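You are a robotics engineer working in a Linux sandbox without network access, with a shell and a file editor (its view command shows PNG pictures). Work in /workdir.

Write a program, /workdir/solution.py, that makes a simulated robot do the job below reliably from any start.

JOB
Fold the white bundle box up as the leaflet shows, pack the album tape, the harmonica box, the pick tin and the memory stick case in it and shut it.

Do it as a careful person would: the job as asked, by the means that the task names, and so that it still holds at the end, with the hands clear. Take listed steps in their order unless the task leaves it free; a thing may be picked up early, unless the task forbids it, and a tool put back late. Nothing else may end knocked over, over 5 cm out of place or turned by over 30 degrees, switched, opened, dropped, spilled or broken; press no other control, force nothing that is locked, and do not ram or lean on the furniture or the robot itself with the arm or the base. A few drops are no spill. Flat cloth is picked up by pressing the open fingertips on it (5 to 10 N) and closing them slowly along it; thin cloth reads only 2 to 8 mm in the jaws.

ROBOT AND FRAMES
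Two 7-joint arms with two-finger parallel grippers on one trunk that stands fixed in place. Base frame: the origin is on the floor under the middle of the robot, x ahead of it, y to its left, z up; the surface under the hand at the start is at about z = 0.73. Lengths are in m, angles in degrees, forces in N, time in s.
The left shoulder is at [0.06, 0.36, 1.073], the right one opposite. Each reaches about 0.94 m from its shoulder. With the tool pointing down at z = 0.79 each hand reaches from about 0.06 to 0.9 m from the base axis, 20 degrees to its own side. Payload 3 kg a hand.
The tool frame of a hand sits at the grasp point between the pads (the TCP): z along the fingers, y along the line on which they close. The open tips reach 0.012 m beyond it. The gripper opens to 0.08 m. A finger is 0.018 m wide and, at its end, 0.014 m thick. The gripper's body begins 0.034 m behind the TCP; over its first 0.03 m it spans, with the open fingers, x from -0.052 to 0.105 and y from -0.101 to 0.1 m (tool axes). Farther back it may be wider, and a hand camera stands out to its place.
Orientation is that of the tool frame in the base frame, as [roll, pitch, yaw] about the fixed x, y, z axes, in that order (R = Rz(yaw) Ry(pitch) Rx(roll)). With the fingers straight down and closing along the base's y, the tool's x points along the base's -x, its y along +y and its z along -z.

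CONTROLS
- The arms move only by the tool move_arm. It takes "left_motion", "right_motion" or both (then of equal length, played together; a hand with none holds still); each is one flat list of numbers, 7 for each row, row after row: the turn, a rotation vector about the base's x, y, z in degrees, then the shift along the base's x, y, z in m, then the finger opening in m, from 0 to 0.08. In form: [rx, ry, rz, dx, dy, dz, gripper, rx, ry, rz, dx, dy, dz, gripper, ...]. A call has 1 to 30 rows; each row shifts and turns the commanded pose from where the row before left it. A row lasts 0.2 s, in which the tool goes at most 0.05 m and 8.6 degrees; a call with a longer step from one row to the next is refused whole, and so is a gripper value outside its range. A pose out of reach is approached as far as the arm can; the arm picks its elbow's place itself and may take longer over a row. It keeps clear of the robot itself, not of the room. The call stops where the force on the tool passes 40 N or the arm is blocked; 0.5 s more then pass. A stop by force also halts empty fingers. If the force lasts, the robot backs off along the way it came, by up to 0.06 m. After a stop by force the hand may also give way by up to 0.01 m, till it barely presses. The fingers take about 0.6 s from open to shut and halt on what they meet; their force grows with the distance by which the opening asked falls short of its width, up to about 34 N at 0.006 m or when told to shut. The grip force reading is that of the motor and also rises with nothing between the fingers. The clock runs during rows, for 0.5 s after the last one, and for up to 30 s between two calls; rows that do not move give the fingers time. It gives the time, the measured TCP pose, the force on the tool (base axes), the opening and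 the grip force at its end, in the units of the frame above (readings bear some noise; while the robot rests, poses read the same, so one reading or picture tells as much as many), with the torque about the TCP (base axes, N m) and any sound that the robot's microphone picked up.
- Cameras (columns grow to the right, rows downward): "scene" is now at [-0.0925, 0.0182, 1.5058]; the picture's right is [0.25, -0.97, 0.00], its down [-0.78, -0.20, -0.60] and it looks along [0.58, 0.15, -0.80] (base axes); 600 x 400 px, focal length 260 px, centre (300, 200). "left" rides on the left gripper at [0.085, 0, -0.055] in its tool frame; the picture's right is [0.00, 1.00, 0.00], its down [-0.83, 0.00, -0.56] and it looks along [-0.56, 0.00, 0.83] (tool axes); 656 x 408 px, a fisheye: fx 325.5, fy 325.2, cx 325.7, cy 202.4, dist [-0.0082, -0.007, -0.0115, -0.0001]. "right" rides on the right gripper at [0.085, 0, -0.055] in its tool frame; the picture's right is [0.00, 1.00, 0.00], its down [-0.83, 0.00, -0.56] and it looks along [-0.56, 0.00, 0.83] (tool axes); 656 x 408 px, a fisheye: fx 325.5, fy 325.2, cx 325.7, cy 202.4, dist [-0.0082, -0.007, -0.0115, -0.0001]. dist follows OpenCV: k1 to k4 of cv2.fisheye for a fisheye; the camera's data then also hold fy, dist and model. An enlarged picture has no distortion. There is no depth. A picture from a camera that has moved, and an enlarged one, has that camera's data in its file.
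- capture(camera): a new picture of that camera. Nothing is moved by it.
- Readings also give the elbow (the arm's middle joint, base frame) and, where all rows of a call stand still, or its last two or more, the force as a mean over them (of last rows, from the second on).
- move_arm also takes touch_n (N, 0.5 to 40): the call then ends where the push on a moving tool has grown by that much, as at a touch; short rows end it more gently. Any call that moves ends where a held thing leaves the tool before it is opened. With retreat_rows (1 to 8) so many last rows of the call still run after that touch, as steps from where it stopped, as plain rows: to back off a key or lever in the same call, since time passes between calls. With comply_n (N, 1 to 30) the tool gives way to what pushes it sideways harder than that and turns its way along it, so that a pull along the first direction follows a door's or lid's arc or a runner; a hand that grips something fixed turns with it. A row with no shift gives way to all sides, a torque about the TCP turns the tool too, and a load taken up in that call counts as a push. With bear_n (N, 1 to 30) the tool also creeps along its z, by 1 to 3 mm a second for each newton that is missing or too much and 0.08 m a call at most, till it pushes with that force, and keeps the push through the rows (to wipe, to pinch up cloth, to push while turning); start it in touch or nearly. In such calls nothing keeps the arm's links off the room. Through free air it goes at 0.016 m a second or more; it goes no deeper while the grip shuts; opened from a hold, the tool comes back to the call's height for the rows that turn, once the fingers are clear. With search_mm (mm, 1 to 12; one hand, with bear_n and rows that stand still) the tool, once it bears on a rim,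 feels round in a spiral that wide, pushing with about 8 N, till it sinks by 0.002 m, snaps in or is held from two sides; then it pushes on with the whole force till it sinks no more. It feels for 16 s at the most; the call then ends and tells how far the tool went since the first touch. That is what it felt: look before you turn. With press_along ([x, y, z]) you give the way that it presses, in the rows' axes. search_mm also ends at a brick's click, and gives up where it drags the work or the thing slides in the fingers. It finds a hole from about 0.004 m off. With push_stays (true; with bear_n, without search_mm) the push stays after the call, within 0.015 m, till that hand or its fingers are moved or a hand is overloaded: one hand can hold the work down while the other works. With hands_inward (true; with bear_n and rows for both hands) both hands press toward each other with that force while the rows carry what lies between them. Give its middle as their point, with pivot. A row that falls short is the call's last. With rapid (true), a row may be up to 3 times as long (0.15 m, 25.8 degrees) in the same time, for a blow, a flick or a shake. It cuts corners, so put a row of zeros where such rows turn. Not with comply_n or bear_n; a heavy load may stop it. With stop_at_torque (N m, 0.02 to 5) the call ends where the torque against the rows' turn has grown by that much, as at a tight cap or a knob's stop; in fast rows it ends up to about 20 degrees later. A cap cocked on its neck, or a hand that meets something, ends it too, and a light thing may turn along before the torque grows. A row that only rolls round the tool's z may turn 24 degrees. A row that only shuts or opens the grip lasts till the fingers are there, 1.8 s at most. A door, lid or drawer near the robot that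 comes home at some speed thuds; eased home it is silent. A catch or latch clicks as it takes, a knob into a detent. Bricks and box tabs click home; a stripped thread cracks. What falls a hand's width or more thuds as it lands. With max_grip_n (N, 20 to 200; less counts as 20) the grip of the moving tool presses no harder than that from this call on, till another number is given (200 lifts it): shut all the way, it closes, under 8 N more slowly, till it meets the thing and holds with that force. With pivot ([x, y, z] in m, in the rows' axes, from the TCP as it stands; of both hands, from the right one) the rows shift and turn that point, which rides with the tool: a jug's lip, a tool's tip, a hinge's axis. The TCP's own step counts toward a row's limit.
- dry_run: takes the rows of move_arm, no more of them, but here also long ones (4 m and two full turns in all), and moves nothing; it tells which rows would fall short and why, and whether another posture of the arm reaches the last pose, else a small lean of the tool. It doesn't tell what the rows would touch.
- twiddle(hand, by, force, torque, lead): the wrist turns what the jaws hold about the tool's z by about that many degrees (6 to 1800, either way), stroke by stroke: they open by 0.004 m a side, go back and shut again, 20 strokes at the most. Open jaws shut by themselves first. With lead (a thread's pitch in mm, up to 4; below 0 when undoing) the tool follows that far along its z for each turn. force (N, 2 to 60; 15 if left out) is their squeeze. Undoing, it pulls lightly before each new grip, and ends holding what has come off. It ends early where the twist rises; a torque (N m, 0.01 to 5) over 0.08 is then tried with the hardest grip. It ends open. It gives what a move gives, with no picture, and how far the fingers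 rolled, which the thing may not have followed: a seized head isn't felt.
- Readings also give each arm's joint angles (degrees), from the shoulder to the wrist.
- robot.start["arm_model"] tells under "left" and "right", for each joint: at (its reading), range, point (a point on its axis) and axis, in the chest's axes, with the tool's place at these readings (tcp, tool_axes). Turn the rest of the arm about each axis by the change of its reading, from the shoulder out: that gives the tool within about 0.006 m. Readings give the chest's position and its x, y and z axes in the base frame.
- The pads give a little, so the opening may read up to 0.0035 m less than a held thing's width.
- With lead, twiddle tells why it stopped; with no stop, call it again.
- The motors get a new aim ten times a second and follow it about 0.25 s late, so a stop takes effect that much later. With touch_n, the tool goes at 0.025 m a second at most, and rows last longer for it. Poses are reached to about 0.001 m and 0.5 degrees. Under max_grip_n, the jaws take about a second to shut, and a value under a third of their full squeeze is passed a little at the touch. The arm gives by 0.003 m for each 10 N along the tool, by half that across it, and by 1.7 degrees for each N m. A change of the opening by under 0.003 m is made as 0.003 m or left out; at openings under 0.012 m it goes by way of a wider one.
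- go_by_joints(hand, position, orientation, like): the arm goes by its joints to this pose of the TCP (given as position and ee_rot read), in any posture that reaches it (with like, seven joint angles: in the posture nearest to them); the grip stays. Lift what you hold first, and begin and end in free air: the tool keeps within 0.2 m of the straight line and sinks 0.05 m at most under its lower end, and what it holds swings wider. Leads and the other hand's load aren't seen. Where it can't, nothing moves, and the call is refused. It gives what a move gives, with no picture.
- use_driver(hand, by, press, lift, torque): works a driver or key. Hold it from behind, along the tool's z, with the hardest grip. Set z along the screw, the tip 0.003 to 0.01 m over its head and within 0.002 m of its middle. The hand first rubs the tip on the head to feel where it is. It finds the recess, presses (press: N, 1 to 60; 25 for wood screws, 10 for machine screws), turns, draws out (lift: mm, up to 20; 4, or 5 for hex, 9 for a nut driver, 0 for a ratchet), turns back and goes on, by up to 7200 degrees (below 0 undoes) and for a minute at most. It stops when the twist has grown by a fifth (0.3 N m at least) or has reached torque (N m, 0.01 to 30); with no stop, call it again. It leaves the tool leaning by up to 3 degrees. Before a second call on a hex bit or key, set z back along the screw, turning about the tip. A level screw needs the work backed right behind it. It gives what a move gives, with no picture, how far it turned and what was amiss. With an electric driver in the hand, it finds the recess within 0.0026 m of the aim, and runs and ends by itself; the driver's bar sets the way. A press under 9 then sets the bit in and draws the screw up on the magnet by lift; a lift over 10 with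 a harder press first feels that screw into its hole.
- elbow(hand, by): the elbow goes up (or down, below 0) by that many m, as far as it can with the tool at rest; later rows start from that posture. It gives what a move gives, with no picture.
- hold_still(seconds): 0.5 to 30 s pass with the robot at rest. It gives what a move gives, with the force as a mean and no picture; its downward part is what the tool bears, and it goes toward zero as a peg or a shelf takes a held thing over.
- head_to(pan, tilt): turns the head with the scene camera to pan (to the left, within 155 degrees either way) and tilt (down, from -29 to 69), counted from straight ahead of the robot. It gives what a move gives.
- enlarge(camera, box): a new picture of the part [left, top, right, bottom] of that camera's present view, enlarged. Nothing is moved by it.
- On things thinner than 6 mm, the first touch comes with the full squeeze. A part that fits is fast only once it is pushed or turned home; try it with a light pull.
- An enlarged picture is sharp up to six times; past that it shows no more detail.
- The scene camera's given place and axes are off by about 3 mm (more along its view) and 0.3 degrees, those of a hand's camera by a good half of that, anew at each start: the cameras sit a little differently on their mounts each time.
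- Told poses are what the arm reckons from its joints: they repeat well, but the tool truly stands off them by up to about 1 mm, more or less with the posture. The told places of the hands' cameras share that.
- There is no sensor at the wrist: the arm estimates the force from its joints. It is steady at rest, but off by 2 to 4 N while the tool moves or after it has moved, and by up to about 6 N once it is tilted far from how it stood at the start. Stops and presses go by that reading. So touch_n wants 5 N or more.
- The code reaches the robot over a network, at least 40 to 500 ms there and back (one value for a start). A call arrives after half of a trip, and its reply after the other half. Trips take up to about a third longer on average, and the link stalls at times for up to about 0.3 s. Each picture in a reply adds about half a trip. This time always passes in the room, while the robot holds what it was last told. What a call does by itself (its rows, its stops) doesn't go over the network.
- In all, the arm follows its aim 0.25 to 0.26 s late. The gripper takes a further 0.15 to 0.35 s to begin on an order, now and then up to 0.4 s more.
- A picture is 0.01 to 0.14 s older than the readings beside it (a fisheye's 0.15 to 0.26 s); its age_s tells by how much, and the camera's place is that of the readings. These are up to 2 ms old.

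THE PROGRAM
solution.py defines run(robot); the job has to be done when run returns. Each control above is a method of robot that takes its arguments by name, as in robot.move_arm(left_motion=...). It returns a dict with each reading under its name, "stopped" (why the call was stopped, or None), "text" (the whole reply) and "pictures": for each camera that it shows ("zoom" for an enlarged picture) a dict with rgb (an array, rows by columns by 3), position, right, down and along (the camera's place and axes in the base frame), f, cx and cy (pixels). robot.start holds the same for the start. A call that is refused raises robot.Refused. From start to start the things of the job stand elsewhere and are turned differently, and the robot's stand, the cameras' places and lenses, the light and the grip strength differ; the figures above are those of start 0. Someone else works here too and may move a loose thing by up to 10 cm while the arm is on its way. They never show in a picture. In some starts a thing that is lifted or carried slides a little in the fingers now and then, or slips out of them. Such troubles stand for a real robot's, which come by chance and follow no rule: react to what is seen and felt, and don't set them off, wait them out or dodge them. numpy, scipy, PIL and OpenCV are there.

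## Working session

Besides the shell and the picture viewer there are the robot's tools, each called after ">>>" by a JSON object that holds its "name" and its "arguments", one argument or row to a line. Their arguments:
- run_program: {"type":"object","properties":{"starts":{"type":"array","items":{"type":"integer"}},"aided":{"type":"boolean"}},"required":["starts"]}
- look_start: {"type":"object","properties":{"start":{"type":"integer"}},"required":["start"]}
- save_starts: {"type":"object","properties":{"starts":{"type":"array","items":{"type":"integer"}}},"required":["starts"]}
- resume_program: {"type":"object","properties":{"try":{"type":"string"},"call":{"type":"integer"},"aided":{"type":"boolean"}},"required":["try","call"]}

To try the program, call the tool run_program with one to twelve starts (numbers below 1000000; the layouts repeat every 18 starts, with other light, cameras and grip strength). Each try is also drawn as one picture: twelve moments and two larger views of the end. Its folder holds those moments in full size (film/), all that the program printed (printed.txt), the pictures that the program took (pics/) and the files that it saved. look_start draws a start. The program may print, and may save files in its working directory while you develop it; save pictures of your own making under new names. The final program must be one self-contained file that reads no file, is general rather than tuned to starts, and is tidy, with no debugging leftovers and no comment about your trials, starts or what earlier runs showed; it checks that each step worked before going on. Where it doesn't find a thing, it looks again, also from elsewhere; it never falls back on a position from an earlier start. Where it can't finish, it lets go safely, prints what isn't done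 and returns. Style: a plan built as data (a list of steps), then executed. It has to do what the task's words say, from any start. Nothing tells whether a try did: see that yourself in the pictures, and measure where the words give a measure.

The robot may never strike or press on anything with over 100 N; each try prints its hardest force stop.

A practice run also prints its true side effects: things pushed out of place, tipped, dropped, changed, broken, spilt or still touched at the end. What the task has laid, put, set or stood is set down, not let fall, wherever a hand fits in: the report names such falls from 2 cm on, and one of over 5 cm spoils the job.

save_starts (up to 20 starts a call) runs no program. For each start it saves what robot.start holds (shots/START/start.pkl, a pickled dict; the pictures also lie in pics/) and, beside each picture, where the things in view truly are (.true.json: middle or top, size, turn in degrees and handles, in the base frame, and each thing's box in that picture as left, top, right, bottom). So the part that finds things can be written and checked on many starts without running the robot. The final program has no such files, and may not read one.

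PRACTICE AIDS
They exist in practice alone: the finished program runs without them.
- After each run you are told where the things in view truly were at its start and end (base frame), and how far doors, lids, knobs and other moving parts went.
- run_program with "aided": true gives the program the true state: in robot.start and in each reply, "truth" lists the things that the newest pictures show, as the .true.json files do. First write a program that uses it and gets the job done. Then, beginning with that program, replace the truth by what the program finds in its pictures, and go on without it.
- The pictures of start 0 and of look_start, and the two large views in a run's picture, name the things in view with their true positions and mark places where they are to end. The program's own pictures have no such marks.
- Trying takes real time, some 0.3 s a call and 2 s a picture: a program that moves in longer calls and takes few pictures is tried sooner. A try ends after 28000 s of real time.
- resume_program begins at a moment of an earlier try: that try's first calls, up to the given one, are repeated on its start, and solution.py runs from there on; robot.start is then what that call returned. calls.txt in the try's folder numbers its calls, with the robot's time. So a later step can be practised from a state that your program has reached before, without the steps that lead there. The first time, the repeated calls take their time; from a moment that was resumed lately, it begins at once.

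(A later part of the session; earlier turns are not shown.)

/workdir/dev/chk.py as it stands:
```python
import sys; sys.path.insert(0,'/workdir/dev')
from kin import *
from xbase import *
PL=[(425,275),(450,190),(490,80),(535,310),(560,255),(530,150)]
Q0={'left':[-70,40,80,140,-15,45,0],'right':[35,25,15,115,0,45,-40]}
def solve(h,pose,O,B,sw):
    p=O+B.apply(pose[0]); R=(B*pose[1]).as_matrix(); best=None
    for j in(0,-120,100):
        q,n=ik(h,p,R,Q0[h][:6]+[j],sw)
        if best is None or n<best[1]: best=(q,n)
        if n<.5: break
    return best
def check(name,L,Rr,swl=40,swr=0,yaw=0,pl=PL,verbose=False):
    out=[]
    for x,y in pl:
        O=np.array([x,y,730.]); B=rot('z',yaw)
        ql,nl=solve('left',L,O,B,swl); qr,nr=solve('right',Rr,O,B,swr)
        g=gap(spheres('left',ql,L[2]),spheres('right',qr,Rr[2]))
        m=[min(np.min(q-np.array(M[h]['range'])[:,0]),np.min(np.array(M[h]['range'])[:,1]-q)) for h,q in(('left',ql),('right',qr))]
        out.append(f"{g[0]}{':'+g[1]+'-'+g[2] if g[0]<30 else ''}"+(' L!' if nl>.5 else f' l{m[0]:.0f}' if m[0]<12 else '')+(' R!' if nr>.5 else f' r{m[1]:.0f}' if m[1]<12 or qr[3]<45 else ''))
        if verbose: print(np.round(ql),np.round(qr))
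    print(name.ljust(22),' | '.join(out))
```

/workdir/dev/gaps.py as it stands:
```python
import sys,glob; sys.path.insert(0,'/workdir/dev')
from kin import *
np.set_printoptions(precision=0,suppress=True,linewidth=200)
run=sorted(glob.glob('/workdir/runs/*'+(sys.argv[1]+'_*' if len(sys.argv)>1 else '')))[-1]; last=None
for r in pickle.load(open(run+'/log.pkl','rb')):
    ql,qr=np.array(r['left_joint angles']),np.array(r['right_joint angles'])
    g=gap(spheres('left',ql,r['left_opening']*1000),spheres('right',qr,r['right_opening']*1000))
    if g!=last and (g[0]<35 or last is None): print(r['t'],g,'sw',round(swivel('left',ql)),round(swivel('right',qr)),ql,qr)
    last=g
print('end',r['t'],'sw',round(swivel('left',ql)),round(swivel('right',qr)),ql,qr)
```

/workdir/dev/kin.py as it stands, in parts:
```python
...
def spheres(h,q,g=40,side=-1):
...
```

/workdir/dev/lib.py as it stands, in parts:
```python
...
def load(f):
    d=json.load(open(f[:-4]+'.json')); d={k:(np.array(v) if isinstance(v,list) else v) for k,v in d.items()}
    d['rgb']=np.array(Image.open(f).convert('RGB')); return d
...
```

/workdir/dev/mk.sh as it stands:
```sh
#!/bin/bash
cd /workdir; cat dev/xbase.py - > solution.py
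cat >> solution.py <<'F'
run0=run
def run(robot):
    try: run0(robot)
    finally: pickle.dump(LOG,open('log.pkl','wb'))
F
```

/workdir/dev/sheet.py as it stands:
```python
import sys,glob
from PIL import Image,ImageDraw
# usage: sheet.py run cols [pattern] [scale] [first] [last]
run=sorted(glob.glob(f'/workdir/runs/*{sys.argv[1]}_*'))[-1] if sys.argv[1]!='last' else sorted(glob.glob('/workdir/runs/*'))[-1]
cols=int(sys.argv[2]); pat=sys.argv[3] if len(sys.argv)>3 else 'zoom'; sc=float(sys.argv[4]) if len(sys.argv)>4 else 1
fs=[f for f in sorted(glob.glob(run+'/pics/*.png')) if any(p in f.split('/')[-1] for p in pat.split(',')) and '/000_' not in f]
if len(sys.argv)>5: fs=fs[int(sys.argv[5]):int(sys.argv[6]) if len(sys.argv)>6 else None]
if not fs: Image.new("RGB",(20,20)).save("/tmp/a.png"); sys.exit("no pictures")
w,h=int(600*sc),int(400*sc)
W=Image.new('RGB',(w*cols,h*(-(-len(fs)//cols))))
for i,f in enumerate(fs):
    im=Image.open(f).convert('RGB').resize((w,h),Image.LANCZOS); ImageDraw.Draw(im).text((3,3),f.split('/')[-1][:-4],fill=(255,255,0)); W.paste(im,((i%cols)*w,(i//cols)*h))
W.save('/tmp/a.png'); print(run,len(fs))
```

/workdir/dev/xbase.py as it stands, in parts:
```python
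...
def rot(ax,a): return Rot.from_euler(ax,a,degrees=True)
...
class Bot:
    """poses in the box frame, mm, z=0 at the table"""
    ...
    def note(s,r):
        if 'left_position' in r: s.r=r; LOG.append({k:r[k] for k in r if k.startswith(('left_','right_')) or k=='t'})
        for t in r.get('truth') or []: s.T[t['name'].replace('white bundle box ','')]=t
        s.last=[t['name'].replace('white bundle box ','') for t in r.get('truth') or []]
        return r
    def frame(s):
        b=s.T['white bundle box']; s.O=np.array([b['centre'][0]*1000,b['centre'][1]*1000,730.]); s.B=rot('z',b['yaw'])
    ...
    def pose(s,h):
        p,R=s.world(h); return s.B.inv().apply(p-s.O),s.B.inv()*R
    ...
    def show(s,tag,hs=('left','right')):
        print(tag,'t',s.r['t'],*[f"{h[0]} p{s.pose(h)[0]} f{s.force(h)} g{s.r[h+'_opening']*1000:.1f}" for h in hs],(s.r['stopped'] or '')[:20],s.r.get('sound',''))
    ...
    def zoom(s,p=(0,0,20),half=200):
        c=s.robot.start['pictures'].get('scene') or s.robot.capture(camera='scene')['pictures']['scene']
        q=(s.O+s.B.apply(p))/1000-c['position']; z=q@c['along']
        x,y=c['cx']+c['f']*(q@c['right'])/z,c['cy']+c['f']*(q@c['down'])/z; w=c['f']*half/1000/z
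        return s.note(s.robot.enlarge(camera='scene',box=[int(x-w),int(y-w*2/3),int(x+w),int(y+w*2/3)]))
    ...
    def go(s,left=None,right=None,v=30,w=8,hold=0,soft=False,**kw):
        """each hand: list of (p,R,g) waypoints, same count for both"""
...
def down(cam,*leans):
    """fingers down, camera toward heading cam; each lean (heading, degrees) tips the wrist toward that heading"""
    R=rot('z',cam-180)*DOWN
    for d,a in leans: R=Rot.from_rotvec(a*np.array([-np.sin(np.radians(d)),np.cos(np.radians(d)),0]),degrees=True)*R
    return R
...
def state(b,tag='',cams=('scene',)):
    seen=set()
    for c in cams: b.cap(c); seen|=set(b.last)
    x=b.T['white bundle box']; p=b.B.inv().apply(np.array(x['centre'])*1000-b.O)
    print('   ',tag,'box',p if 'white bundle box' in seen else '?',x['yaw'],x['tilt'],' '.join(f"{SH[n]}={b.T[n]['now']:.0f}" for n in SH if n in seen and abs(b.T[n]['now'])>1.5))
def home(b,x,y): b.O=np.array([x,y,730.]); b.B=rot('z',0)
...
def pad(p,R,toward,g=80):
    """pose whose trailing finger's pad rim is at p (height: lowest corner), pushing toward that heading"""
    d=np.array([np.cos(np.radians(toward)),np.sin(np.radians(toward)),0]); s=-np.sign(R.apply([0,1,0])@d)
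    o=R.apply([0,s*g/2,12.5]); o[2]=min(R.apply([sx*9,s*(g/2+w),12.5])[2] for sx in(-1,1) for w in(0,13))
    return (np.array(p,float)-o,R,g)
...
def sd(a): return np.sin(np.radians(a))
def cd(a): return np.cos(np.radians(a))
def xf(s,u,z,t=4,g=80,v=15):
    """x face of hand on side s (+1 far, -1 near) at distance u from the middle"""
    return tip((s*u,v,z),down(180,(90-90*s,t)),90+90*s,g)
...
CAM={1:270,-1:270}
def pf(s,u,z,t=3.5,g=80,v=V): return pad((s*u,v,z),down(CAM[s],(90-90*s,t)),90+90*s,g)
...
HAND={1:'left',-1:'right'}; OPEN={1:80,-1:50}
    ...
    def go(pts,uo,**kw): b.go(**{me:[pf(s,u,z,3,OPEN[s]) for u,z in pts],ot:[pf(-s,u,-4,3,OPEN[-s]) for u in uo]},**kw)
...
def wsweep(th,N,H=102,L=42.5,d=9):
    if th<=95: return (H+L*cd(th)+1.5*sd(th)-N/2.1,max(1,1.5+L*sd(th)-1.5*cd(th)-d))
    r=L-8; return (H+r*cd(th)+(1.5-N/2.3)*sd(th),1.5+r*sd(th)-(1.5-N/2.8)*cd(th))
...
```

```bash
cd /workdir; cat >> dev/xbase.py <<'F'
def bite(b,h,head,cam,E,L,lat,g=42,t=4,lag=7.5,top=36):
    out=np.array([cd(head),sd(head),0]); R=down(cam,(head,t))
    P=lambda r,z: pad(out*r+np.array(lat)+(0,0,z),R,head+180,g)
    b.go(**{h:[P(E+13,25),P(E+13,4)]}); b.go(**{h:[P(E+12,-1.5),P(E-lag,-1.5)]},v=3,hold=1)
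    d=b.pose(h)[0]-P(0,0)[0]; r=d@out; b.show(f'edge {r:.1f} z {d[2]:.1f}')
    H=r-L
    b.go(**{h:[P(H+L-lag,-1)]+[P(H+(L-lag)*cd(a)-2*sd(a),1+(L-lag*.7)*sd(a)+1.5*cd(a)) for a in np.linspace(0,top,5)[1:]]},v=2.5,hold=1); b.show('bit'); state(b,'',(h,))
    b.go(**{h:[P(H+L+2,L*.35),P(H+L+12,L*.35)]},v=6); state(b,'rel',(h,))
def bite_pair(b,H,L,v,P=22,uh=68):
    for s in(1,-1):
        me,ot=HAND[s],HAND[-s]; R=down(CAM[-s],(90+90*s,-1))
        Hd=lambda z: (np.array([-s*uh,v,z])+R.apply([0,0,-12.5])-np.array([s*40,0,0]),R,80)
        b.go(**{ot:[Hd(30),Hd(10)],me:[pf(s,H+L+13,25,4,42,v)]}); b.go(**{ot:[Hd(3-P/2.4)]},v=4)
        bite(b,me,90-90*s,CAM[s],H+L,L,(0,v,0))
        b.go(**{ot:[Hd(30)]},v=12)
F
dev/mk.sh <<'F'
def run(robot):
    b=Bot(robot); home(b,534,171); b.B=rot('z',20); b.g={'left':30,'right':30}
    V=210
    b.go(left=[pf(1,175,120,3,46,V)]); b.go(right=[pf(-1,175,120,2,80,V)])
    bite_pair(b,102,42.5,V)
    X=lambda s,u,z,t=4: xf(s,u,z,t,30,V)
    b.go(left=[X(1,170,40)],right=[X(-1,170,40)]); state(b,'',('scene','left')); b.frame()
    def sw(P,**kw): b.go(left=[X(1,*p) for p in P],right=[X(-1,*p) for p in P],**kw); b.show('sw'); state(b,'',('left','right'))
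    sw([(155,2)])
    sw([(*wsweep(th,N),4) for th,N in((25,12),(40,9),(55,7),(70,6),(90,5))],v=5)
    sw([(*wsweep(th,N),t) for th,N,t in((105,5,7),(120,5,10))]+[(81,22,13),(81,12,13)],v=5)
    sw([(81,4,13)],v=3,hold=15)
    sw([(82,20,13),(90,35,13),(110,45,8),(130,60,4)],v=10)
    b.zoom((0,200,20),220)
F
```

```text
(no output)
```

>>> {"name": "resume_program", "arguments": {
  "try": "060_start13",
  "call": 181,
  "aided": true
}}

```text
start 13: the program ran to its end; ended at 327 s after 40 calls; force stops 0; side effects: none; picture: runs/063_start13/film.png
truly, at the start (base frame, m): white bundle box middle [0.508, 0.153, 0.731], turned 32.0 degrees; album tape middle [0.606, -0.227, 0.773], turned -92.0 degrees; white bundle box inside top [0.507, 0.154, 0.733], turned 32.0 degrees; harmonica box middle [0.516, -0.224, 0.751], turned -92.0 degrees; pick tin middle [0.432, -0.172, 0.748], turned -92.0 degrees; memory stick case middle [0.43, -0.267, 0.747], turned -92.0 degrees; white bundle box right side middle [0.621, 0.222, 0.731], turned to 0.0 degrees (shut 90.0, open 0.0); white bundle box right back ear middle [0.562, 0.317, 0.731], turned to 0.0 degrees (shut 90.0, open 0.0); box leaflet middle [0.804, 0.138, 0.863], turned -90.0 degrees; white bundle box right front ear middle [0.68, 0.127, 0.731], turned to -0.0 degrees (shut 90.0, open 0.0); white bundle box back wall middle [0.449, 0.249, 0.731], turned to -0.0 degrees (shut 90.0, open 0.0); white bundle box front wall middle [0.567, 0.057, 0.731], turned to -0.0 degrees (shut 90.0, open 0.0); white bundle box wall top middle [0.582, 0.033, 0.731], turned to -0.0 degrees (shut 90.0, open 0.0); white bundle box right lid wing middle [0.495, 0.406, 0.731], turned to 0.0 degrees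 (shut 90.0, open 0.0); bundle goods board middle [0.511, -0.224, 0.742], turned -92.0 degrees; white bundle box inner wall middle [0.597, 0.009, 0.731], turned to -0.0 degrees (shut 90.0, open 0.0)
truly, at the end (base frame, m): white bundle box middle [0.532, 0.172, 0.732], turned 19.0 degrees; white bundle box right lid wing middle [0.574, 0.422, 0.733], turned to 5.0 degrees (shut 90.0, open 0.0); white bundle box left lid wing middle [0.344, 0.342, 0.732], turned to 0.1 degrees (shut 90.0, open 0.0); white bundle box right back ear middle [0.578, 0.278, 0.757], turned to 86.2 degrees (shut 90.0, open 0.0); white bundle box left back ear middle [0.43, 0.226, 0.757], turned to 85.8 degrees (shut 90.0, open 0.0); white bundle box lid middle [0.46, 0.379, 0.731], turned to 0.0 degrees (shut 90.0, open 0.0); white bundle box back wall middle [0.495, 0.278, 0.732], turned to -0.0 degrees (shut 90.0, open 0.0); white bundle box lid flap middle [0.426, 0.476, 0.732], turned to 0.1 degrees (shut 90.0, open 0.0); white bundle box right side middle [0.633, 0.207, 0.757], turned to 89.1 degrees (shut 90.0, open 0.0); white bundle box left side middle [0.431, 0.137, 0.757], turned to 89.7 degrees (shut 90.0, open 0.0); white bundle box inner wall middle [0.558, 0.096, 0.758], turned to 94.9 degrees (shut 90.0, open 0.0); white bundle box wall top middle [0.559, 0.093, 0.783], turned to 84.2 degrees (shut 90.0, open 0.0); white bundle box front wall middle [0.56, 0.09, 0.757], turned to 89.5 degrees (shut 90.0, open 0.0); box leaflet middle [0.804, 0.138, 0.863], turned -90.0 degrees
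truly, parts that move: white bundle box right side turns from 90 (shut) to 0 (open) degrees: 0 at the start, 0 to 89.2 on the way, 89.1 at the end; white bundle box right back ear turns from 90 (shut) to 0 (open) degrees: 0 at the start, 0 to 86.2 on the way, 86.2 at the end; white bundle box right front ear turns from 90 (shut) to 0 (open) degrees: -0 at the start, -0 to 89.6 on the way, 89.6 at the end; white bundle box back wall turns from 90 (shut) to 0 (open) degrees: -0 at the start, -0.1 to -0 on the way, -0 at the end; white bundle box front wall turns from 90 (shut) to 0 (open) degrees: -0 at the start, -0 to 89.5 on the way, 89.5 at the end; white bundle box wall top turns from 90 (shut) to 0 (open) degrees: -0 at the start, -0 to 84.2 on the way, 84.2 at the end; white bundle box right lid wing turns from 90 (shut) to 0 (open) degrees: 0 at the start, 0 to 5 on the way, 5 at the end; white bundle box inner wall turns from 90 (shut) to 0 (open) degrees: -0 at the start, -0 to 94.9 on the way, 94.9 at the end
edge 140.5 z -0.0 t 282.2 l p[120.4 210.   14.8] f[13.8  4.2 -2.3] g43.5 r p[-107.2  212.2   13.5] f[-6.1 -3.1 12.3] g79.4  
bit t 286.1 l p[104.7 208.2  39.8] f[ 1.8  0.7 -0.6] g42.1 r p[-107.2  213.    13.8] f[-4.9 -0.2 11.1] g79.6  
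     box [-5.6  2.1  2. ] 20.0 0 ls=90 rs=89 lbe=86 rbe=86 iw=95 rw=5
    rel box [-5.6  2.1  2. ] 20.0 0 ls=90 rs=89 lbe=86 rbe=86 iw=95 rw=5
edge 144.3 z -1.2 t 297.3 l p[110.9 208.   15.2] f[ 8.6  2.9 15.8] g79.1 r p[-124.2  213.1   13.6] f[-16.3  -0.8   3.9] g43.9  
SHORT right 24.2 stops so far: 1, the hardest at 42 N
bit t 301.1 l p[111.8 208.1  15.3] f[10.2  3.2 16.1] g78.9 r p[-123.   212.9   19.6] f[-15.2  -1.3  -1. ] g43.7  
     box [-2.8  1.   2. ] 19.0 0 ls=90 rs=89 lbe=86 rbe=86 lw=8 rw=5
    rel box [-2.8  1.   2. ] 19.0 0 ls=90 rs=89 lbe=86 rbe=86 lw=8 rw=5
SHORT right 23.9 stops so far: 1, the hardest at 42 N
     box [-1.5  1.6  2. ] 19.0 0 ls=90 rs=89 lbe=86 rbe=86 rw=5
sw t 309.2 l p[164.3 209.1  15.8] f[1.4 0.6 0.3] g30.1 r p[-165.7  210.6   15.5] f[-0.7  0.   1.4] g29.9  
     box [0. 0. 2.] 19.0 0 ls=90 rs=89 lbe=86 rbe=86 rw=5
sw t 314.0 l p[110.4 209.1  48.4] f[ 1.3  2.2 -0.6] g30.1 r p[-111.7  210.1   47.8] f[ 0.1 -1.   0.2] g29.9  
     box [0. 0. 2.] 19.0 0 ls=90 rs=89 lbe=86 rbe=86 wt=84 iw=95 rw=5
sw t 317.0 l p[ 92.3 209.4  26.4] f[ 1.8 -0.2 -0.5] g30.1 r p[-93.8 210.1  26. ] f[-1.6  0.6  1.3] g29.9  
     box [0. 0. 2.] 19.0 0 ls=90 rs=89 lbe=86 rbe=86 wt=84 iw=95 rw=5
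sw t 322.1 l p[ 92.4 209.3  18.3] f[ 2.1  0.8 -1.1] g30.1 r p[-93.5 210.3  17.7] f[-1.5 -1.1  2.3] g29.9  
     box [0. 0. 2.] 19.0 0 ls=90 rs=89 lbe=86 rbe=86 wt=84 iw=95 rw=5
sw t 325.5 l p[140.5 209.7  72.6] f[ 2.3  2.6 -0.2] g30.1 r p[-140.7  209.7   72.5] f[ 0.9 -0.3  0.5] g29.9  
     box [0. 0. 2.] 19.0 0 ls=90 rs=89 lbe=86 rbe=86 fw=90 wt=84 iw=95 rw=5
```

```bash
cd /workdir; python3 dev/gaps.py 063; python3 - <<'F'
import pickle,numpy as np
np.set_printoptions(precision=1,suppress=True,linewidth=200)
for r in pickle.load(open('runs/063_start13/log.pkl','rb'))[:30]:
    print(r['t'],np.array(r['left_position'])*1000,r['left_ee_rot'],np.array(r['right_position'])*1000,r['right_ee_rot'],r['right_joint angles'],{k:v for k,v in r.items() if 'allow' in k})
F
python3 dev/sheet.py 063 3 left,right 0.7 0 6
```

```text
268.6 (189, 'wrist', 'body') sw 15 -3 [-39.  28.  33. 119. -20.  44.  27.] [ 44.  22.   7. 119.  -4.  39.  33.]
282.2 (27, 'body', 'body') sw 23 -18 [-46.  41.  35. 125. -47.  31. -44.] [ 54.  67.  20.  65. -23.  52. -33.]
286.1 (12, 'body', 'body') sw 23 -19 [-50.  37.  40. 129. -45.  33. -44.] [ 54.  67.  20.  65. -23.  52. -34.]
290.2 (33, 'fore', 'l7') sw 25 -19 [-47.  41.  38. 124. -45.  35. -46.] [ 53.  63.  21.  67. -22.  54. -34.]
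297.3 (34, 'body', 'body') sw 21 -16 [-44.  39.  33. 128. -52.  26. -39.] [ 55.  63.  18.  72. -25.  47. -29.]
301.1 (33, 'body', 'body') sw 21 -16 [-44.  39.  33. 128. -52.  26. -39.] [ 55.  62.  18.  72. -25.  47. -29.]
304.2 (24, 'body', 'body') sw 20 -16 [-47.  35.  36. 132. -49.  26. -40.] [ 55.  62.  18.  72. -26.  47. -29.]
314.0 (34, 'fore', 'l7') sw 12 -2 [-33.  30.  24. 130. -26.  28.  32.] [65. 59.  3. 72. -7. 47. 52.]
end 325.5 sw 13 -2 [-35.  30.  27. 125. -23.  34.  29.] [67. 52.  3. 80. -7. 45. 54.]
268.6 [629.4 418.8 863. ] [-179.9, -4.1, -160.0] [434.9  91.9 880. ] [-179.9, 0.1, -159.8] [43.7, 22.1, 6.7, 119.4, -4.2, 38.7, 33.0] {}
271.7 [606.  420.1 864.5] [-177.3, 0.4, 109.8] [435.   91.8 879.9] [-179.9, 0.1, -159.8] [43.7, 22.1, 6.7, 119.4, -4.2, 38.7, 33.0] {}
274.8 [606.1 419.9 864.6] [-177.2, 0.4, 110.0] [335.5 322.3 865.3] [-178.2, -0.1, -70.0] [51.6, 49.0, 22.4, 79.3, -22.3, 54.9, -30.2] {}
276.6 [591.7 415.1 769.6] [-176.1, 0.0, 110.0] [361.6 331.8 753.2] [179.1, 0.2, -70.1] [53.1, 65.6, 20.4, 65.4, -22.4, 53.1, -34.0] {}
278.3 [591.5 415.1 769.9] [-176.1, 0.0, 110.1] [362.3 333.5 743.6] [179.9, 0.3, -70.3] [53.6, 66.9, 19.8, 64.6, -22.9, 52.0, -33.5] {}
279.4 [591.1 414.2 749.2] [-176.1, 0.0, 110.1] [362.3 333.6 743.5] [179.9, 0.3, -70.3] [53.6, 66.9, 19.8, 64.5, -22.9, 52.0, -33.6] {}
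282.2 [575.3 409.5 744.8] [-176.6, 0.0, 110.1] [360.7 333.7 743.5] [179.9, 0.3, -70.3] [53.7, 66.8, 19.8, 64.8, -22.9, 51.9, -33.4] {}
286.1 [561.2 402.5 769.8] [-176.1, 0.0, 110.1] [360.4 334.5 743.8] [179.9, 0.4, -70.1] [53.7, 66.9, 19.9, 64.6, -22.9, 51.9, -33.6] {}
288.4 [587.1 411.7 760. ] [-176.1, 0.0, 110.1] [360.4 334.5 743.8] [179.9, 0.4, -70.1] [53.7, 66.9, 19.9, 64.6, -22.9, 51.9, -33.6] {}
290.2 [587.2 411.8 759.8] [-176.1, 0.0, 110.1] [361.2 332.  772.2] [179.1, 0.2, -70.1] [52.7, 63.4, 20.8, 66.8, -22.1, 54.1, -34.0] {}
291.7 [563.8 403.6 752.9] [178.9, 0.0, 110.0] [333.5 321.4 770.3] [-176.1, 0.0, -70.3] [54.5, 57.4, 18.3, 78.6, -25.9, 45.5, -27.1] {}
293.5 [564.3 403.5 744.9] [-179.8, 0.0, 109.9] [333.2 321.4 770.7] [-176.1, 0.0, -70.3] [54.5, 57.4, 18.4, 78.6, -25.9, 45.5, -27.1] {}
294.6 [564.3 403.5 744.9] [-179.7, 0.0, 109.9] [334.  321.9 749.7] [-176.1, 0.0, -70.3] [55.0, 59.9, 17.8, 77.1, -26.3, 44.4, -27.0] {}
297.3 [567.1 404.4 745.2] [179.6, 0.0, 109.8] [344.4 328.8 743.6] [-176.9, -0.1, -70.1] [54.9, 63.1, 18.1, 72.0, -25.4, 46.8, -29.2] {}
301.1 [567.9 404.8 745.3] [179.5, 0.1, 109.9] [345.6 329.  749.6] [-176.8, -0.1, -70.1] [54.8, 62.4, 18.1, 72.2, -25.4, 47.1, -29.3] {}
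302.3 [567.9 404.8 745.3] [179.5, 0.1, 109.9] [345.7 329.  749.6] [-176.8, -0.1, -70.1] [54.8, 62.4, 18.1, 72.2, -25.4, 47.1, -29.3] {}
304.2 [563.4 403.8 772.5] [178.9, 0.0, 110.0] [353.7 329.9 751.8] [-176.1, 0.0, -70.3] [54.7, 62.5, 17.8, 71.8, -25.6, 46.9, -29.3] {}
307.4 [631.5 429.2 783.6] [-179.9, -4.0, -159.9] [313.8 315.4 774.7] [-180.0, 4.0, -160.5] [67.9, 52.5, 2.4, 84.1, -7.6, 41.0, 55.5] {}
309.2 [619.3 423.2 745.8] [179.6, -3.9, -161.0] [306.8 317.2 745.5] [-179.9, 3.9, -160.7] [68.6, 56.0, 2.2, 82.4, -7.8, 39.3, 56.4] {}
314.0 [568.3 405.7 778.4] [179.6, -3.8, -161.0] [358.  334.3 777.8] [-179.9, 3.9, -160.7] [65.4, 58.7, 2.6, 71.7, -7.0, 47.2, 52.0] {}
317.0 [551.1 400.  756.4] [-179.9, -13.0, -161.2] [374.9 340.1 756. ] [-179.8, 12.9, -160.8] [69.1, 61.2, -2.9, 72.6, -11.8, 38.4, 57.5] {}
322.1 [551.2 400.  748.3] [-179.9, -12.9, -161.1] [375.1 340.4 747.7] [-179.8, 12.9, -160.8] [69.1, 62.3, -2.9, 71.8, -11.8, 38.1, 57.5] {}
325.5 [596.6 416.  802.6] [179.9, -4.0, -161.1] [330.7 324.5 802.5] [-179.9, 4.1, -160.5] [66.9, 51.9, 2.6, 80.4, -7.3, 45.2, 54.0] {}
/workdir/runs/063_start13 6
```

View /tmp/a.png

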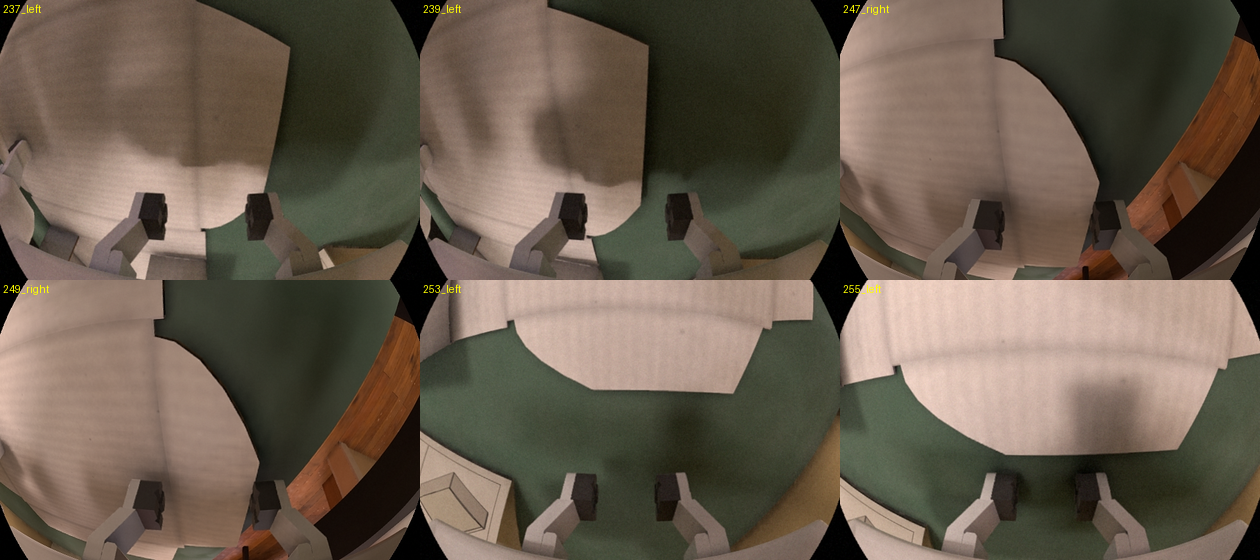

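```bash
cd /workdir; grep -n -E "29[0-9]\.[0-9] s|30[0-4]\.[0-9] s" runs/063*/calls.txt; dev/mk.sh <<'F'
def run(robot):
    b=Bot(robot); home(b,534,171); b.B=rot('z',20); b.g={'left':80,'right':42}
    d=b.B.apply([1,0,0])
    rows=[0,0,0,0.0005*d[0],0.0005*d[1],0.0025,0.042]*8
    print(robot.dry_run(right_motion=rows)['text'][:600])
    for i in range(4):
        b.note(robot.move_arm(right_motion=rows[:14])); b.show('up'); state(b,'',('right',))
    print(b.r['text'])
F
```

```text
192:192 290.2 s move_arm
193:193 291.7 s move_arm
194:194 293.5 s move_arm
195:195 294.6 s move_arm
196:196 297.3 s move_arm
197:197 301.1 s move_arm
198:198 301.3 s capture
199:199 302.3 s move_arm
200:200 302.6 s capture
201:201 304.2 s move_arm
```

>>> {"name": "resume_program", "arguments": {
  "try": "063_start13",
  "call": 196,
  "aided": true
}}

```text
start 13: the program ran to its end; ended at 304 s after 9 calls; force stops 0; side effects: bundle lid is still touched; bundle left dust is still touched; picture: runs/064_start13/film.png
truly, at the start (base frame, m): white bundle box middle [0.508, 0.153, 0.731], turned 32.0 degrees; album tape middle [0.606, -0.227, 0.773], turned -92.0 degrees; white bundle box inside top [0.507, 0.154, 0.733], turned 32.0 degrees; harmonica box middle [0.516, -0.224, 0.751], turned -92.0 degrees; pick tin middle [0.432, -0.172, 0.748], turned -92.0 degrees; memory stick case middle [0.43, -0.267, 0.747], turned -92.0 degrees; white bundle box right side middle [0.621, 0.222, 0.731], turned to 0.0 degrees (shut 90.0, open 0.0); white bundle box right back ear middle [0.562, 0.317, 0.731], turned to 0.0 degrees (shut 90.0, open 0.0); box leaflet middle [0.804, 0.138, 0.863], turned -90.0 degrees; white bundle box right front ear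 middle [0.68, 0.127, 0.731], turned to -0.0 degrees (shut 90.0, open 0.0); white bundle box back wall middle [0.449, 0.249, 0.731], turned to -0.0 degrees (shut 90.0, open 0.0); white bundle box front wall middle [0.567, 0.057, 0.731], turned to -0.0 degrees (shut 90.0, open 0.0); white bundle box wall top middle [0.582, 0.033, 0.731], turned to -0.0 degrees (shut 90.0, open 0.0); white bundle box right lid wing middle [0.495, 0.406, 0.731], turned to 0.0 degrees (shut 90.0, open 0.0); bundle goods board middle [0.511, -0.224, 0.742], turned -92.0 degrees; white bundle box inner wall middle [0.597, 0.009, 0.731], turned to -0.0 degrees (shut 90.0, open 0.0)
truly, at the end (base frame, m): white bundle box middle [0.531, 0.172, 0.732], turned 19.0 degrees; white bundle box inside top [0.531, 0.173, 0.733], turned 19.0 degrees; harmonica box middle [0.516, -0.224, 0.751], turned -92.0 degrees; pick tin middle [0.432, -0.172, 0.748], turned -92.0 degrees; memory stick case middle [0.43, -0.267, 0.747], turned -92.0 degrees; white bundle box left lid wing middle [0.343, 0.341, 0.734], turned to 7.0 degrees (shut 90.0, open 0.0); white bundle box right lid wing middle [0.572, 0.422, 0.733], turned to 5.0 degrees (shut 90.0, open 0.0); white bundle box lid middle [0.459, 0.378, 0.731], turned to 0.1 degrees (shut 90.0, open 0.0); white bundle box right back ear middle [0.577, 0.278, 0.757], turned to 86.2 degrees (shut 90.0, open 0.0); white bundle box left back ear middle [0.429, 0.226, 0.757], turned to 85.9 degrees (shut 90.0, open 0.0); white bundle box back wall middle [0.494, 0.277, 0.731], turned to -0.1 degrees (shut 90.0, open 0.0); white bundle box lid flap middle [0.425, 0.475, 0.731], turned to 0.1 degrees (shut 90.0, open 0.0); white bundle box right side middle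 [0.632, 0.207, 0.757], turned to 89.1 degrees (shut 90.0, open 0.0); white bundle box left side middle [0.431, 0.136, 0.757], turned to 89.7 degrees (shut 90.0, open 0.0); white bundle box right front ear middle [0.632, 0.119, 0.757], turned to 89.6 degrees (shut 90.0, open 0.0); white bundle box left front ear middle [0.486, 0.067, 0.757], turned to 89.6 degrees (shut 90.0, open 0.0)
truly, parts that move: white bundle box right side turns from 90 (shut) to 0 (open) degrees: 0 at the start, 0 to 89.2 on the way, 89.1 at the end; white bundle box right back ear turns from 90 (shut) to 0 (open) degrees: 0 at the start, 0 to 86.2 on the way, 86.2 at the end; white bundle box right front ear turns from 90 (shut) to 0 (open) degrees: -0 at the start, -0 to 89.6 on the way, 89.6 at the end; white bundle box back wall turns from 90 (shut) to 0 (open) degrees: -0 at the start, -0.1 to -0 on the way, -0.1 at the end; white bundle box front wall turns from 90 (shut) to 0 (open) degrees: -0 at the start, -0 to 89.5 on the way, 89.5 at the end; white bundle box wall top turns from 90 (shut) to 0 (open) degrees: -0 at the start, -0 to 84.2 on the way, 84.2 at the end; white bundle box right lid wing turns from 90 (shut) to 0 (open) degrees: 0 at the start, 0 to 5 on the way, 5 at the end; white bundle box inner wall turns from 90 (shut) to 0 (open) degrees: -0 at the start, -0 to 94.9 on the way, 94.9 at the end
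every row is in reach
up t 298.7 l p[111.8 207.8  15.5] f[ 9.9  2.1 16.1] g78.9 r p[-123.   212.9   16.1] f[-16.1   0.2  -0.4] g43.9  
     box [-2.8  1.   2. ] 19.0 0 ls=90 rs=89 rfe=90 lbe=86 rbe=86 lw=4 rw=5
up t 300.2 l p[111.9 207.8  15.5] f[10.1  2.1 16.1] g78.9 r p[-122.8  212.9   18.8] f[-15.8   0.3  -0.6] g43.9  
     box [-2.5  2.   2. ] 19.0 0 ls=90 rs=89 rfe=90 lbe=86 rbe=86 lw=7 rw=5
up t 301.6 l p[111.9 207.8  15.5] f[10.2  2.1 16. ] g78.9 r p[-122.8  212.9   18.8] f[-15.7   0.3  -0.7] g43.9  
     box [-2.5  2.   2. ] 19.0 0 ls=90 rs=89 rfe=90 lbe=86 rbe=86 lw=7 rw=5
up t 303.1 l p[112.  207.8  15.5] f[10.2  2.3 16. ] g78.9 r p[-122.7  212.9   18.8] f[-15.7   0.4  -0.7] g43.9  
     box [-2.5  2.   2. ] 19.0 0 ls=90 rs=89 rfe=90 lbe=86 rbe=86 lw=7 rw=5
t: 303.1
left_position: [0.5682, 0.4046, 0.7455]
left_ee_rot: [179.5, 0.1, 109.9]
left_force: [8.8, 5.6, 16.0]
left_moment: [-0.38, 0.72, 0.01]
left_opening: 0.0789
left_finger_force: 0.1
left_joint angles: [-44.2, 39.4, 32.9, 128.4, -52.1, 25.8, -38.7]
left_elbow: [0.273, 0.505, 1.273]
right_position: [0.3459, 0.3291, 0.7488]
right_ee_rot: [-176.8, -0.1, -70.1]
right_force: [-14.9, -5.0, -0.7]
right_moment: [-0.11, 0.23, -0.02]
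right_opening: 0.0439
right_finger_force: 7.7
right_joint angles: [54.8, 62.6, 18.2, 72.0, -25.3, 47.2, -29.4]
right_elbow: [0.221, -0.0858, 1.149]
right joints allow a turn about the tool's z of: [170.0, -190.0]
chest position: [-0.0005, -0.0003, 1.073]
chest axes: [[1.0, 0.0, 0.0005], [0.0, 1.0, 0.0003], [-0.0005, -0.0003, 1.0]]
head pan, tilt: [-0.5, 52.2]
stops so far: 1, the hardest at 42 N
```

```bash
cd /workdir; cat dev/kin.py | sed -n 1,80p
```

```text
import pickle,numpy as np
from scipy.spatial.transform import Rotation as Rot
M=pickle.load(open('/workdir/shots/0/start.pkl','rb'))['arm_model']
CH=np.array([0,0,1073.1])
def rod(a,t):
    K=np.array([[0,-a[2],a[1]],[a[2],0,-a[0]],[-a[1],a[0],0]]); return np.eye(3)+np.sin(t)*K+(1-np.cos(t))*K@K
PT={h:np.array(M[h]['point'])*1000+CH for h in M}; AX={h:np.array(M[h]['axis'])/np.linalg.norm(M[h]['axis'],axis=1)[:,None] for h in M}
def fk(h,q):
    R=np.eye(3); t=np.zeros(3); P=[];A=[]
    for i in range(7):
        P.append(R@PT[h][i]+t); A.append(R@AX[h][i])
        Q=rod(AX[h][i],np.radians(q[i]-M[h]['at'][i])); t=t+R@(PT[h][i]-Q@PT[h][i]); R=R@Q
    return np.array(P),np.array(A),R@(np.array(M[h]['tcp'])*1000+CH)+t,R@np.array(M[h]['tool_axes']).T
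def swivel(h,q):
    P,A,p,R=fk(h,q); w=P[5]-P[0]; w/=np.linalg.norm(w); e=P[3]-P[0]; e-=w*(e@w); up=np.array([0,0,1.])-w*w[2]; up/=np.linalg.norm(up)
    return np.degrees(np.arctan2(e@np.cross(up,w),e@up))   # + = elbow to the left
def seg(a,b,r,n=None):
    n=n or max(2,int(np.linalg.norm(b-a)/20)+1); return np.c_[np.linspace(a,b,n),np.full(n,r)]
def hand_spheres(p,R,g=40):
    T=lambda x,y,z: p+R@np.array([x,y,z],float)
    S={'body':np.vstack([seg(T(0,-82,-54),T(0,82,-54),20)]+[seg(T(x,-80,-80),T(x,80,-80),22) for x in(-9,9)]),
       'fingers':np.vstack([np.vstack([seg(T(0,s*(g/2+7),4),T(0,s*(g/2+7),-6),8.5),seg(T(0,s*(g/2+9),-10),T(0,s*(g/2+15),-30),11)]) for s in(-1,1)]),
       'cam':np.vstack([seg(T(85,0,-57),T(85,0,-60),25),seg(T(85,0,-80),T(40,0,-100),14)]),
       'box':seg(T(-36,-15,-62),T(-36,15,-62),17),
       'l7':seg(T(0,0,-130),T(0,0,-250),47),'grip':seg(T(30,0,-132),T(62,0,-132),26)}
    return S
def spheres(h,q,g=40,side=-1):
    P,A,p,R=fk(h,q); S=hand_spheres(p,R,g); w=P[5]; a=A[5]*side; f=A[4]; f=f*np.sign(f@(P[3]-w))
    S['l6']=seg(w,P[6],48)
    S['wrist']=seg(w-a*5,w+a*75,50)
    S['fore']=np.vstack([seg(w+f*200,w+f*384,58),seg(w+a*75,w+f*200+a*60,40)])
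    S['elbow']=seg(P[3]-A[3]*60,P[3]+A[3]*60,62)
    S['upper']=seg(P[0],P[2],62)
    S['sh']=seg(P[0]-A[1]*60,P[0]+A[1]*60,66)
    S['base']=np.vstack([seg(P[0],P[0]-(0,0,200),66),seg(P[0]-(20,0,280),P[0]-(60,0,280),90)])
    return S
def gap(S,T):
    best=(1e9,)
    for a in S:
        for b in T:
            d=(np.linalg.norm(S[a][:,None,:3]-T[b][None,:,:3],axis=2)-S[a][:,None,3]-T[b][None,:,3]).min()
            if d<best[0]: best=(round(d),a,b)
    return best
def ik(h,p,R,q0,sw=None,it=60):
    """nearest solution (least-norm steps); with sw the swivel is held"""
    q=np.array(q0,float); lo,hi=np.array(M[h]['range']).T
    for _ in range(it):
        P,A,t,Q=fk(h,q); e=np.r_[p-t,200*Rot.from_matrix(R@Q.T).as_rotvec()]
        J=np.vstack([np.cross(A,t-P).T,200*A.T])
        if sw is not None:
            s=swivel(h,q); J=np.vstack([J,[200*(swivel(h,q+np.eye(7)[i]*.01)-s)/.01 for i in range(7)]]); e=np.r_[e,200*np.radians(sw-s)]
        n=np.linalg.norm(e)
        if n<.05: break
        q=np.clip(q+np.degrees(J.T@np.linalg.solve(J@J.T+30*np.eye(len(e)),e*min(1,60/n))),lo,hi)
    return q,n
```

```bash
cd /workdir; cat > /tmp/g.py <<'F'
import sys,glob; sys.path.insert(0,'/workdir/dev')
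from kin import *
def gaps(S,T):
    o=[]
    for a in S:
        for b in T:
            d=(np.linalg.norm(S[a][:,None,:3]-T[b][None,:,:3],axis=2)-S[a][:,None,3]-T[b][None,:,3]).min()
            o.append((round(d),a,b))
    return sorted(o)[:4]
for run,ts in (('062',(282.4,290,300.4,302.4,305.7,309.8)),('063',(282.2,286.1,290.2,297.3,301.1,304.2,314,317,322.1)),('064',(303.1,))):
    L=pickle.load(open(glob.glob(f'/workdir/runs/{run}_*')[0]+'/log.pkl','rb'))
    for t in ts:
        r=min(L,key=lambda r:abs(r['t']-t))
        print(run,r['t'],gaps(spheres('left',r['left_joint angles'],r['left_opening']*1000),spheres('right',r['right_joint angles'],r['right_opening']*1000)))
F
python3 /tmp/g.py; ls runs/064*/film
```

```text
062 282.4 [(18, 'body', 'body'), (20, 'wrist', 'l7'), (23, 'fore', 'l7'), (58, 'body', 'fingers')]
062 290.0 [(13, 'body', 'body'), (14, 'wrist', 'l7'), (18, 'fore', 'l7'), (59, 'wrist', 'wrist')]
062 300.4 [(21, 'body', 'body'), (29, 'wrist', 'l7'), (35, 'fore', 'l7'), (58, 'wrist', 'body')]
062 302.4 [(18, 'body', 'body'), (24, 'wrist', 'l7'), (31, 'fore', 'l7'), (48, 'wrist', 'body')]
062 305.7 [(15, 'body', 'body'), (19, 'wrist', 'l7'), (27, 'fore', 'l7'), (45, 'wrist', 'body')]
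062 309.8 [(14, 'body', 'body'), (19, 'wrist', 'l7'), (26, 'fore', 'l7'), (44, 'wrist', 'body')]
063 282.2 [(27, 'body', 'body'), (28, 'wrist', 'l7'), (29, 'fore', 'l7'), (66, 'wrist', 'wrist')]
063 286.1 [(12, 'body', 'body'), (14, 'wrist', 'l7'), (19, 'fore', 'l7'), (59, 'wrist', 'wrist')]
063 290.2 [(33, 'fore', 'l7'), (39, 'body', 'body'), (39, 'wrist', 'l7'), (65, 'wrist', 'body')]
063 297.3 [(34, 'body', 'body'), (36, 'wrist', 'l7'), (41, 'fore', 'l7'), (60, 'wrist', 'body')]
063 301.1 [(33, 'body', 'body'), (34, 'wrist', 'l7'), (40, 'fore', 'l7'), (53, 'wrist', 'body')]
063 304.2 [(24, 'body', 'body'), (25, 'wrist', 'l7'), (30, 'fore', 'l7'), (59, 'fingers', 'body')]
063 314.0 [(34, 'fore', 'l7'), (41, 'wrist', 'l7'), (62, 'wrist', 'wrist'), (68, 'cam', 'box')]
063 317.0 [(54, 'cam', 'box'), (67, 'cam', 'l6'), (75, 'wrist', 'l7'), (77, 'fore', 'l7')]
063 322.1 [(54, 'cam', 'box'), (67, 'cam', 'l6'), (75, 'wrist', 'l7'), (77, 'fore', 'l7')]
064 303.1 [(34, 'body', 'body'), (34, 'wrist', 'l7'), (39, 'fore', 'l7'), (54, 'wrist', 'body')]
00_266s.png
01_266s.png
02_282s.png
03_282s.png
04_282s.png
05_282s.png
06_297s.png
07_297s.png
08_297s.png
09_297s.png
10_304s.png
11_304s.png
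```

View /workdir/runs/064_start13/film.png

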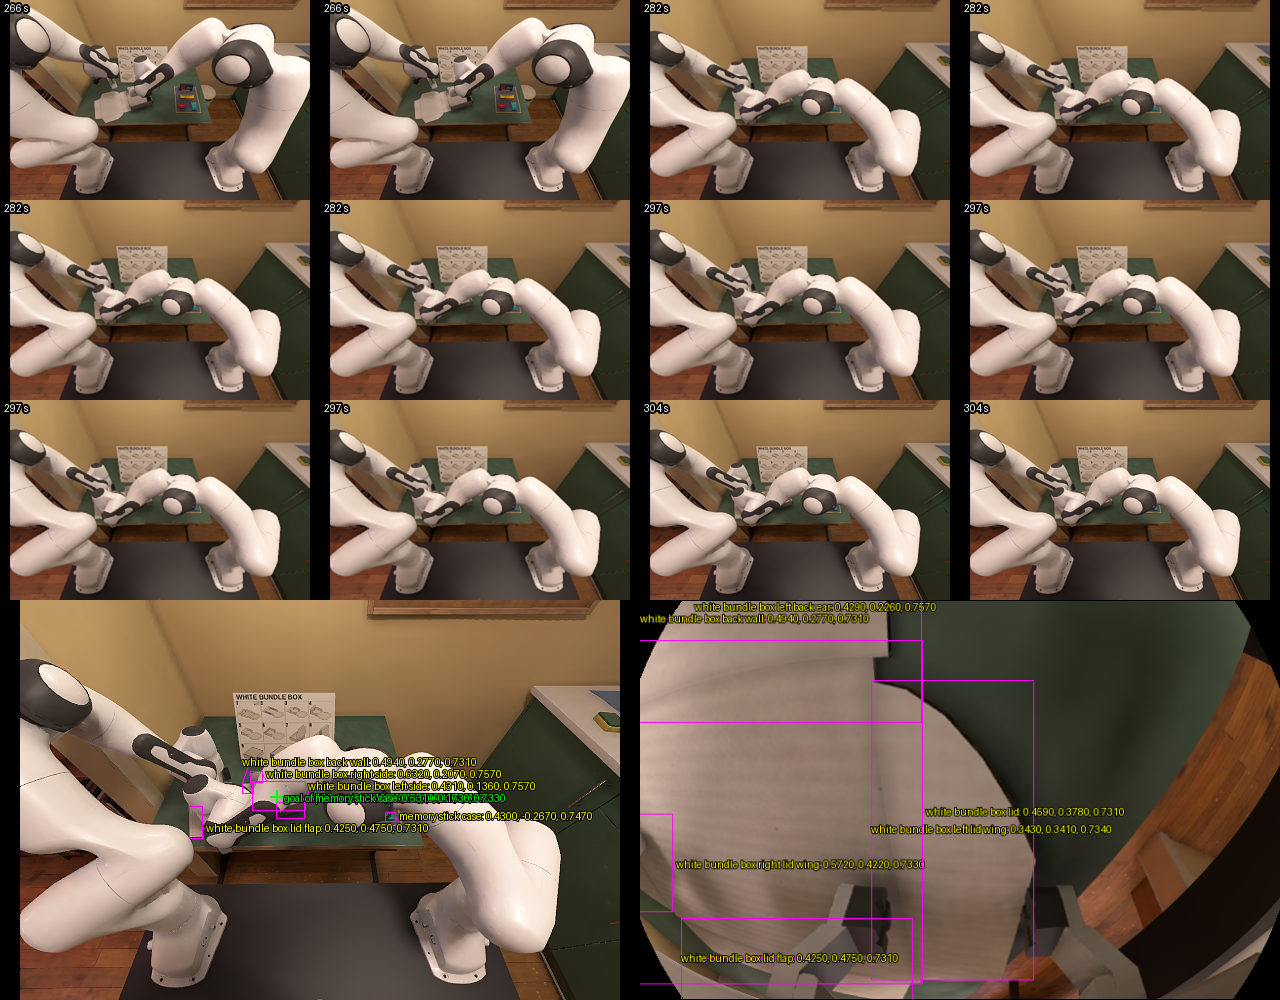

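```bash
cd /workdir; PYTHONPATH=dev python3 - <<'F'
from chk import *
pl=[(575,195),(495,160),(620,135),(520,-30),(570,20),(535,170)]
v=210
def Hd(s,z,uh=68,t=-1):
    R=down(CAM[s],(90-90*s,t)); return (np.array([s*uh,v,z])+R.apply([0,0,-12.5])+np.array([s*40,0,0]),R,80)
for yaw in (20,30):
 for swl in (0,20,40,55):
  print(yaw,swl)
  check('near bite',Hd(1,-6),pf(-1,124,22,4,42,v),swl,-15,yaw,pl=pl)
  check('far bite',pf(1,124,22,4,42,v),Hd(-1,-6),swl,-15,yaw,pl=pl)
F
```

```text
20 0
near bite              12:body-body | 12:body-body | -3:fore-l7 | 7:wrist-l7 | 2:fore-l7 | 12:body-body
far bite               12:body-body r14 | 12:body-body | 12:body-body | 12:body-body | 12:body-body | 12:body-body
20 20
near bite              8:wrist-l7 | 12:body-body | 9:wrist-l7 | 12:body-body | 12:body-body | 12:body-body
far bite               10:wrist-l7 r14 | 11:wrist-l7 | 10:wrist-l7 | 12:body-body | 12:body-body | 10:wrist-l7
20 40
near bite              12:body-body | 12:body-body | 12:body-body | 12:body-body | 12:body-body | 12:body-body
far bite               12:body-body r14 | 12:body-body | 12:body-body | 12:body-body | 12:body-body | 12:body-body
20 55
near bite              12:body-body | 12:body-body | 12:body-body | 12:body-body | 12:body-body | 12:body-body
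far bite               12:body-body r14 | 12:body-body | 12:body-body | 12:body-body | 12:body-body | 12:body-body
30 0
near bite              12:fore-l7 | 12:wrist-l7 | 2:fore-l7 | 12:body-body | 8:wrist-l7 | 12:body-body
far bite               12:body-body | 12:body-body | 12:body-body | 10:wrist-l7 | 10:wrist-l7 | 12:body-body
30 20
near bite              12:body-body | 12:body-body | 12:body-body | 12:body-body | 12:body-body | 12:body-body
far bite               12:body-body | 12:body-body | 12:body-body | 12:body-body | 12:body-body | 12:body-body
30 40
near bite              12:body-body | 12:body-body | 12:body-body | 12:body-body | 12:body-body | 12:body-body
far bite               12:body-body | 12:body-body | 12:body-body | 12:body-body | 12:body-body | 12:body-body
30 55
near bite              12:body-body | 12:body-body | 12:body-body | 12:body-body | 12:body-body | 12:body-body
far bite               12:body-body | 12:body-body | 12:body-body | 12:body-body | 12:body-body | 12:body-body
```

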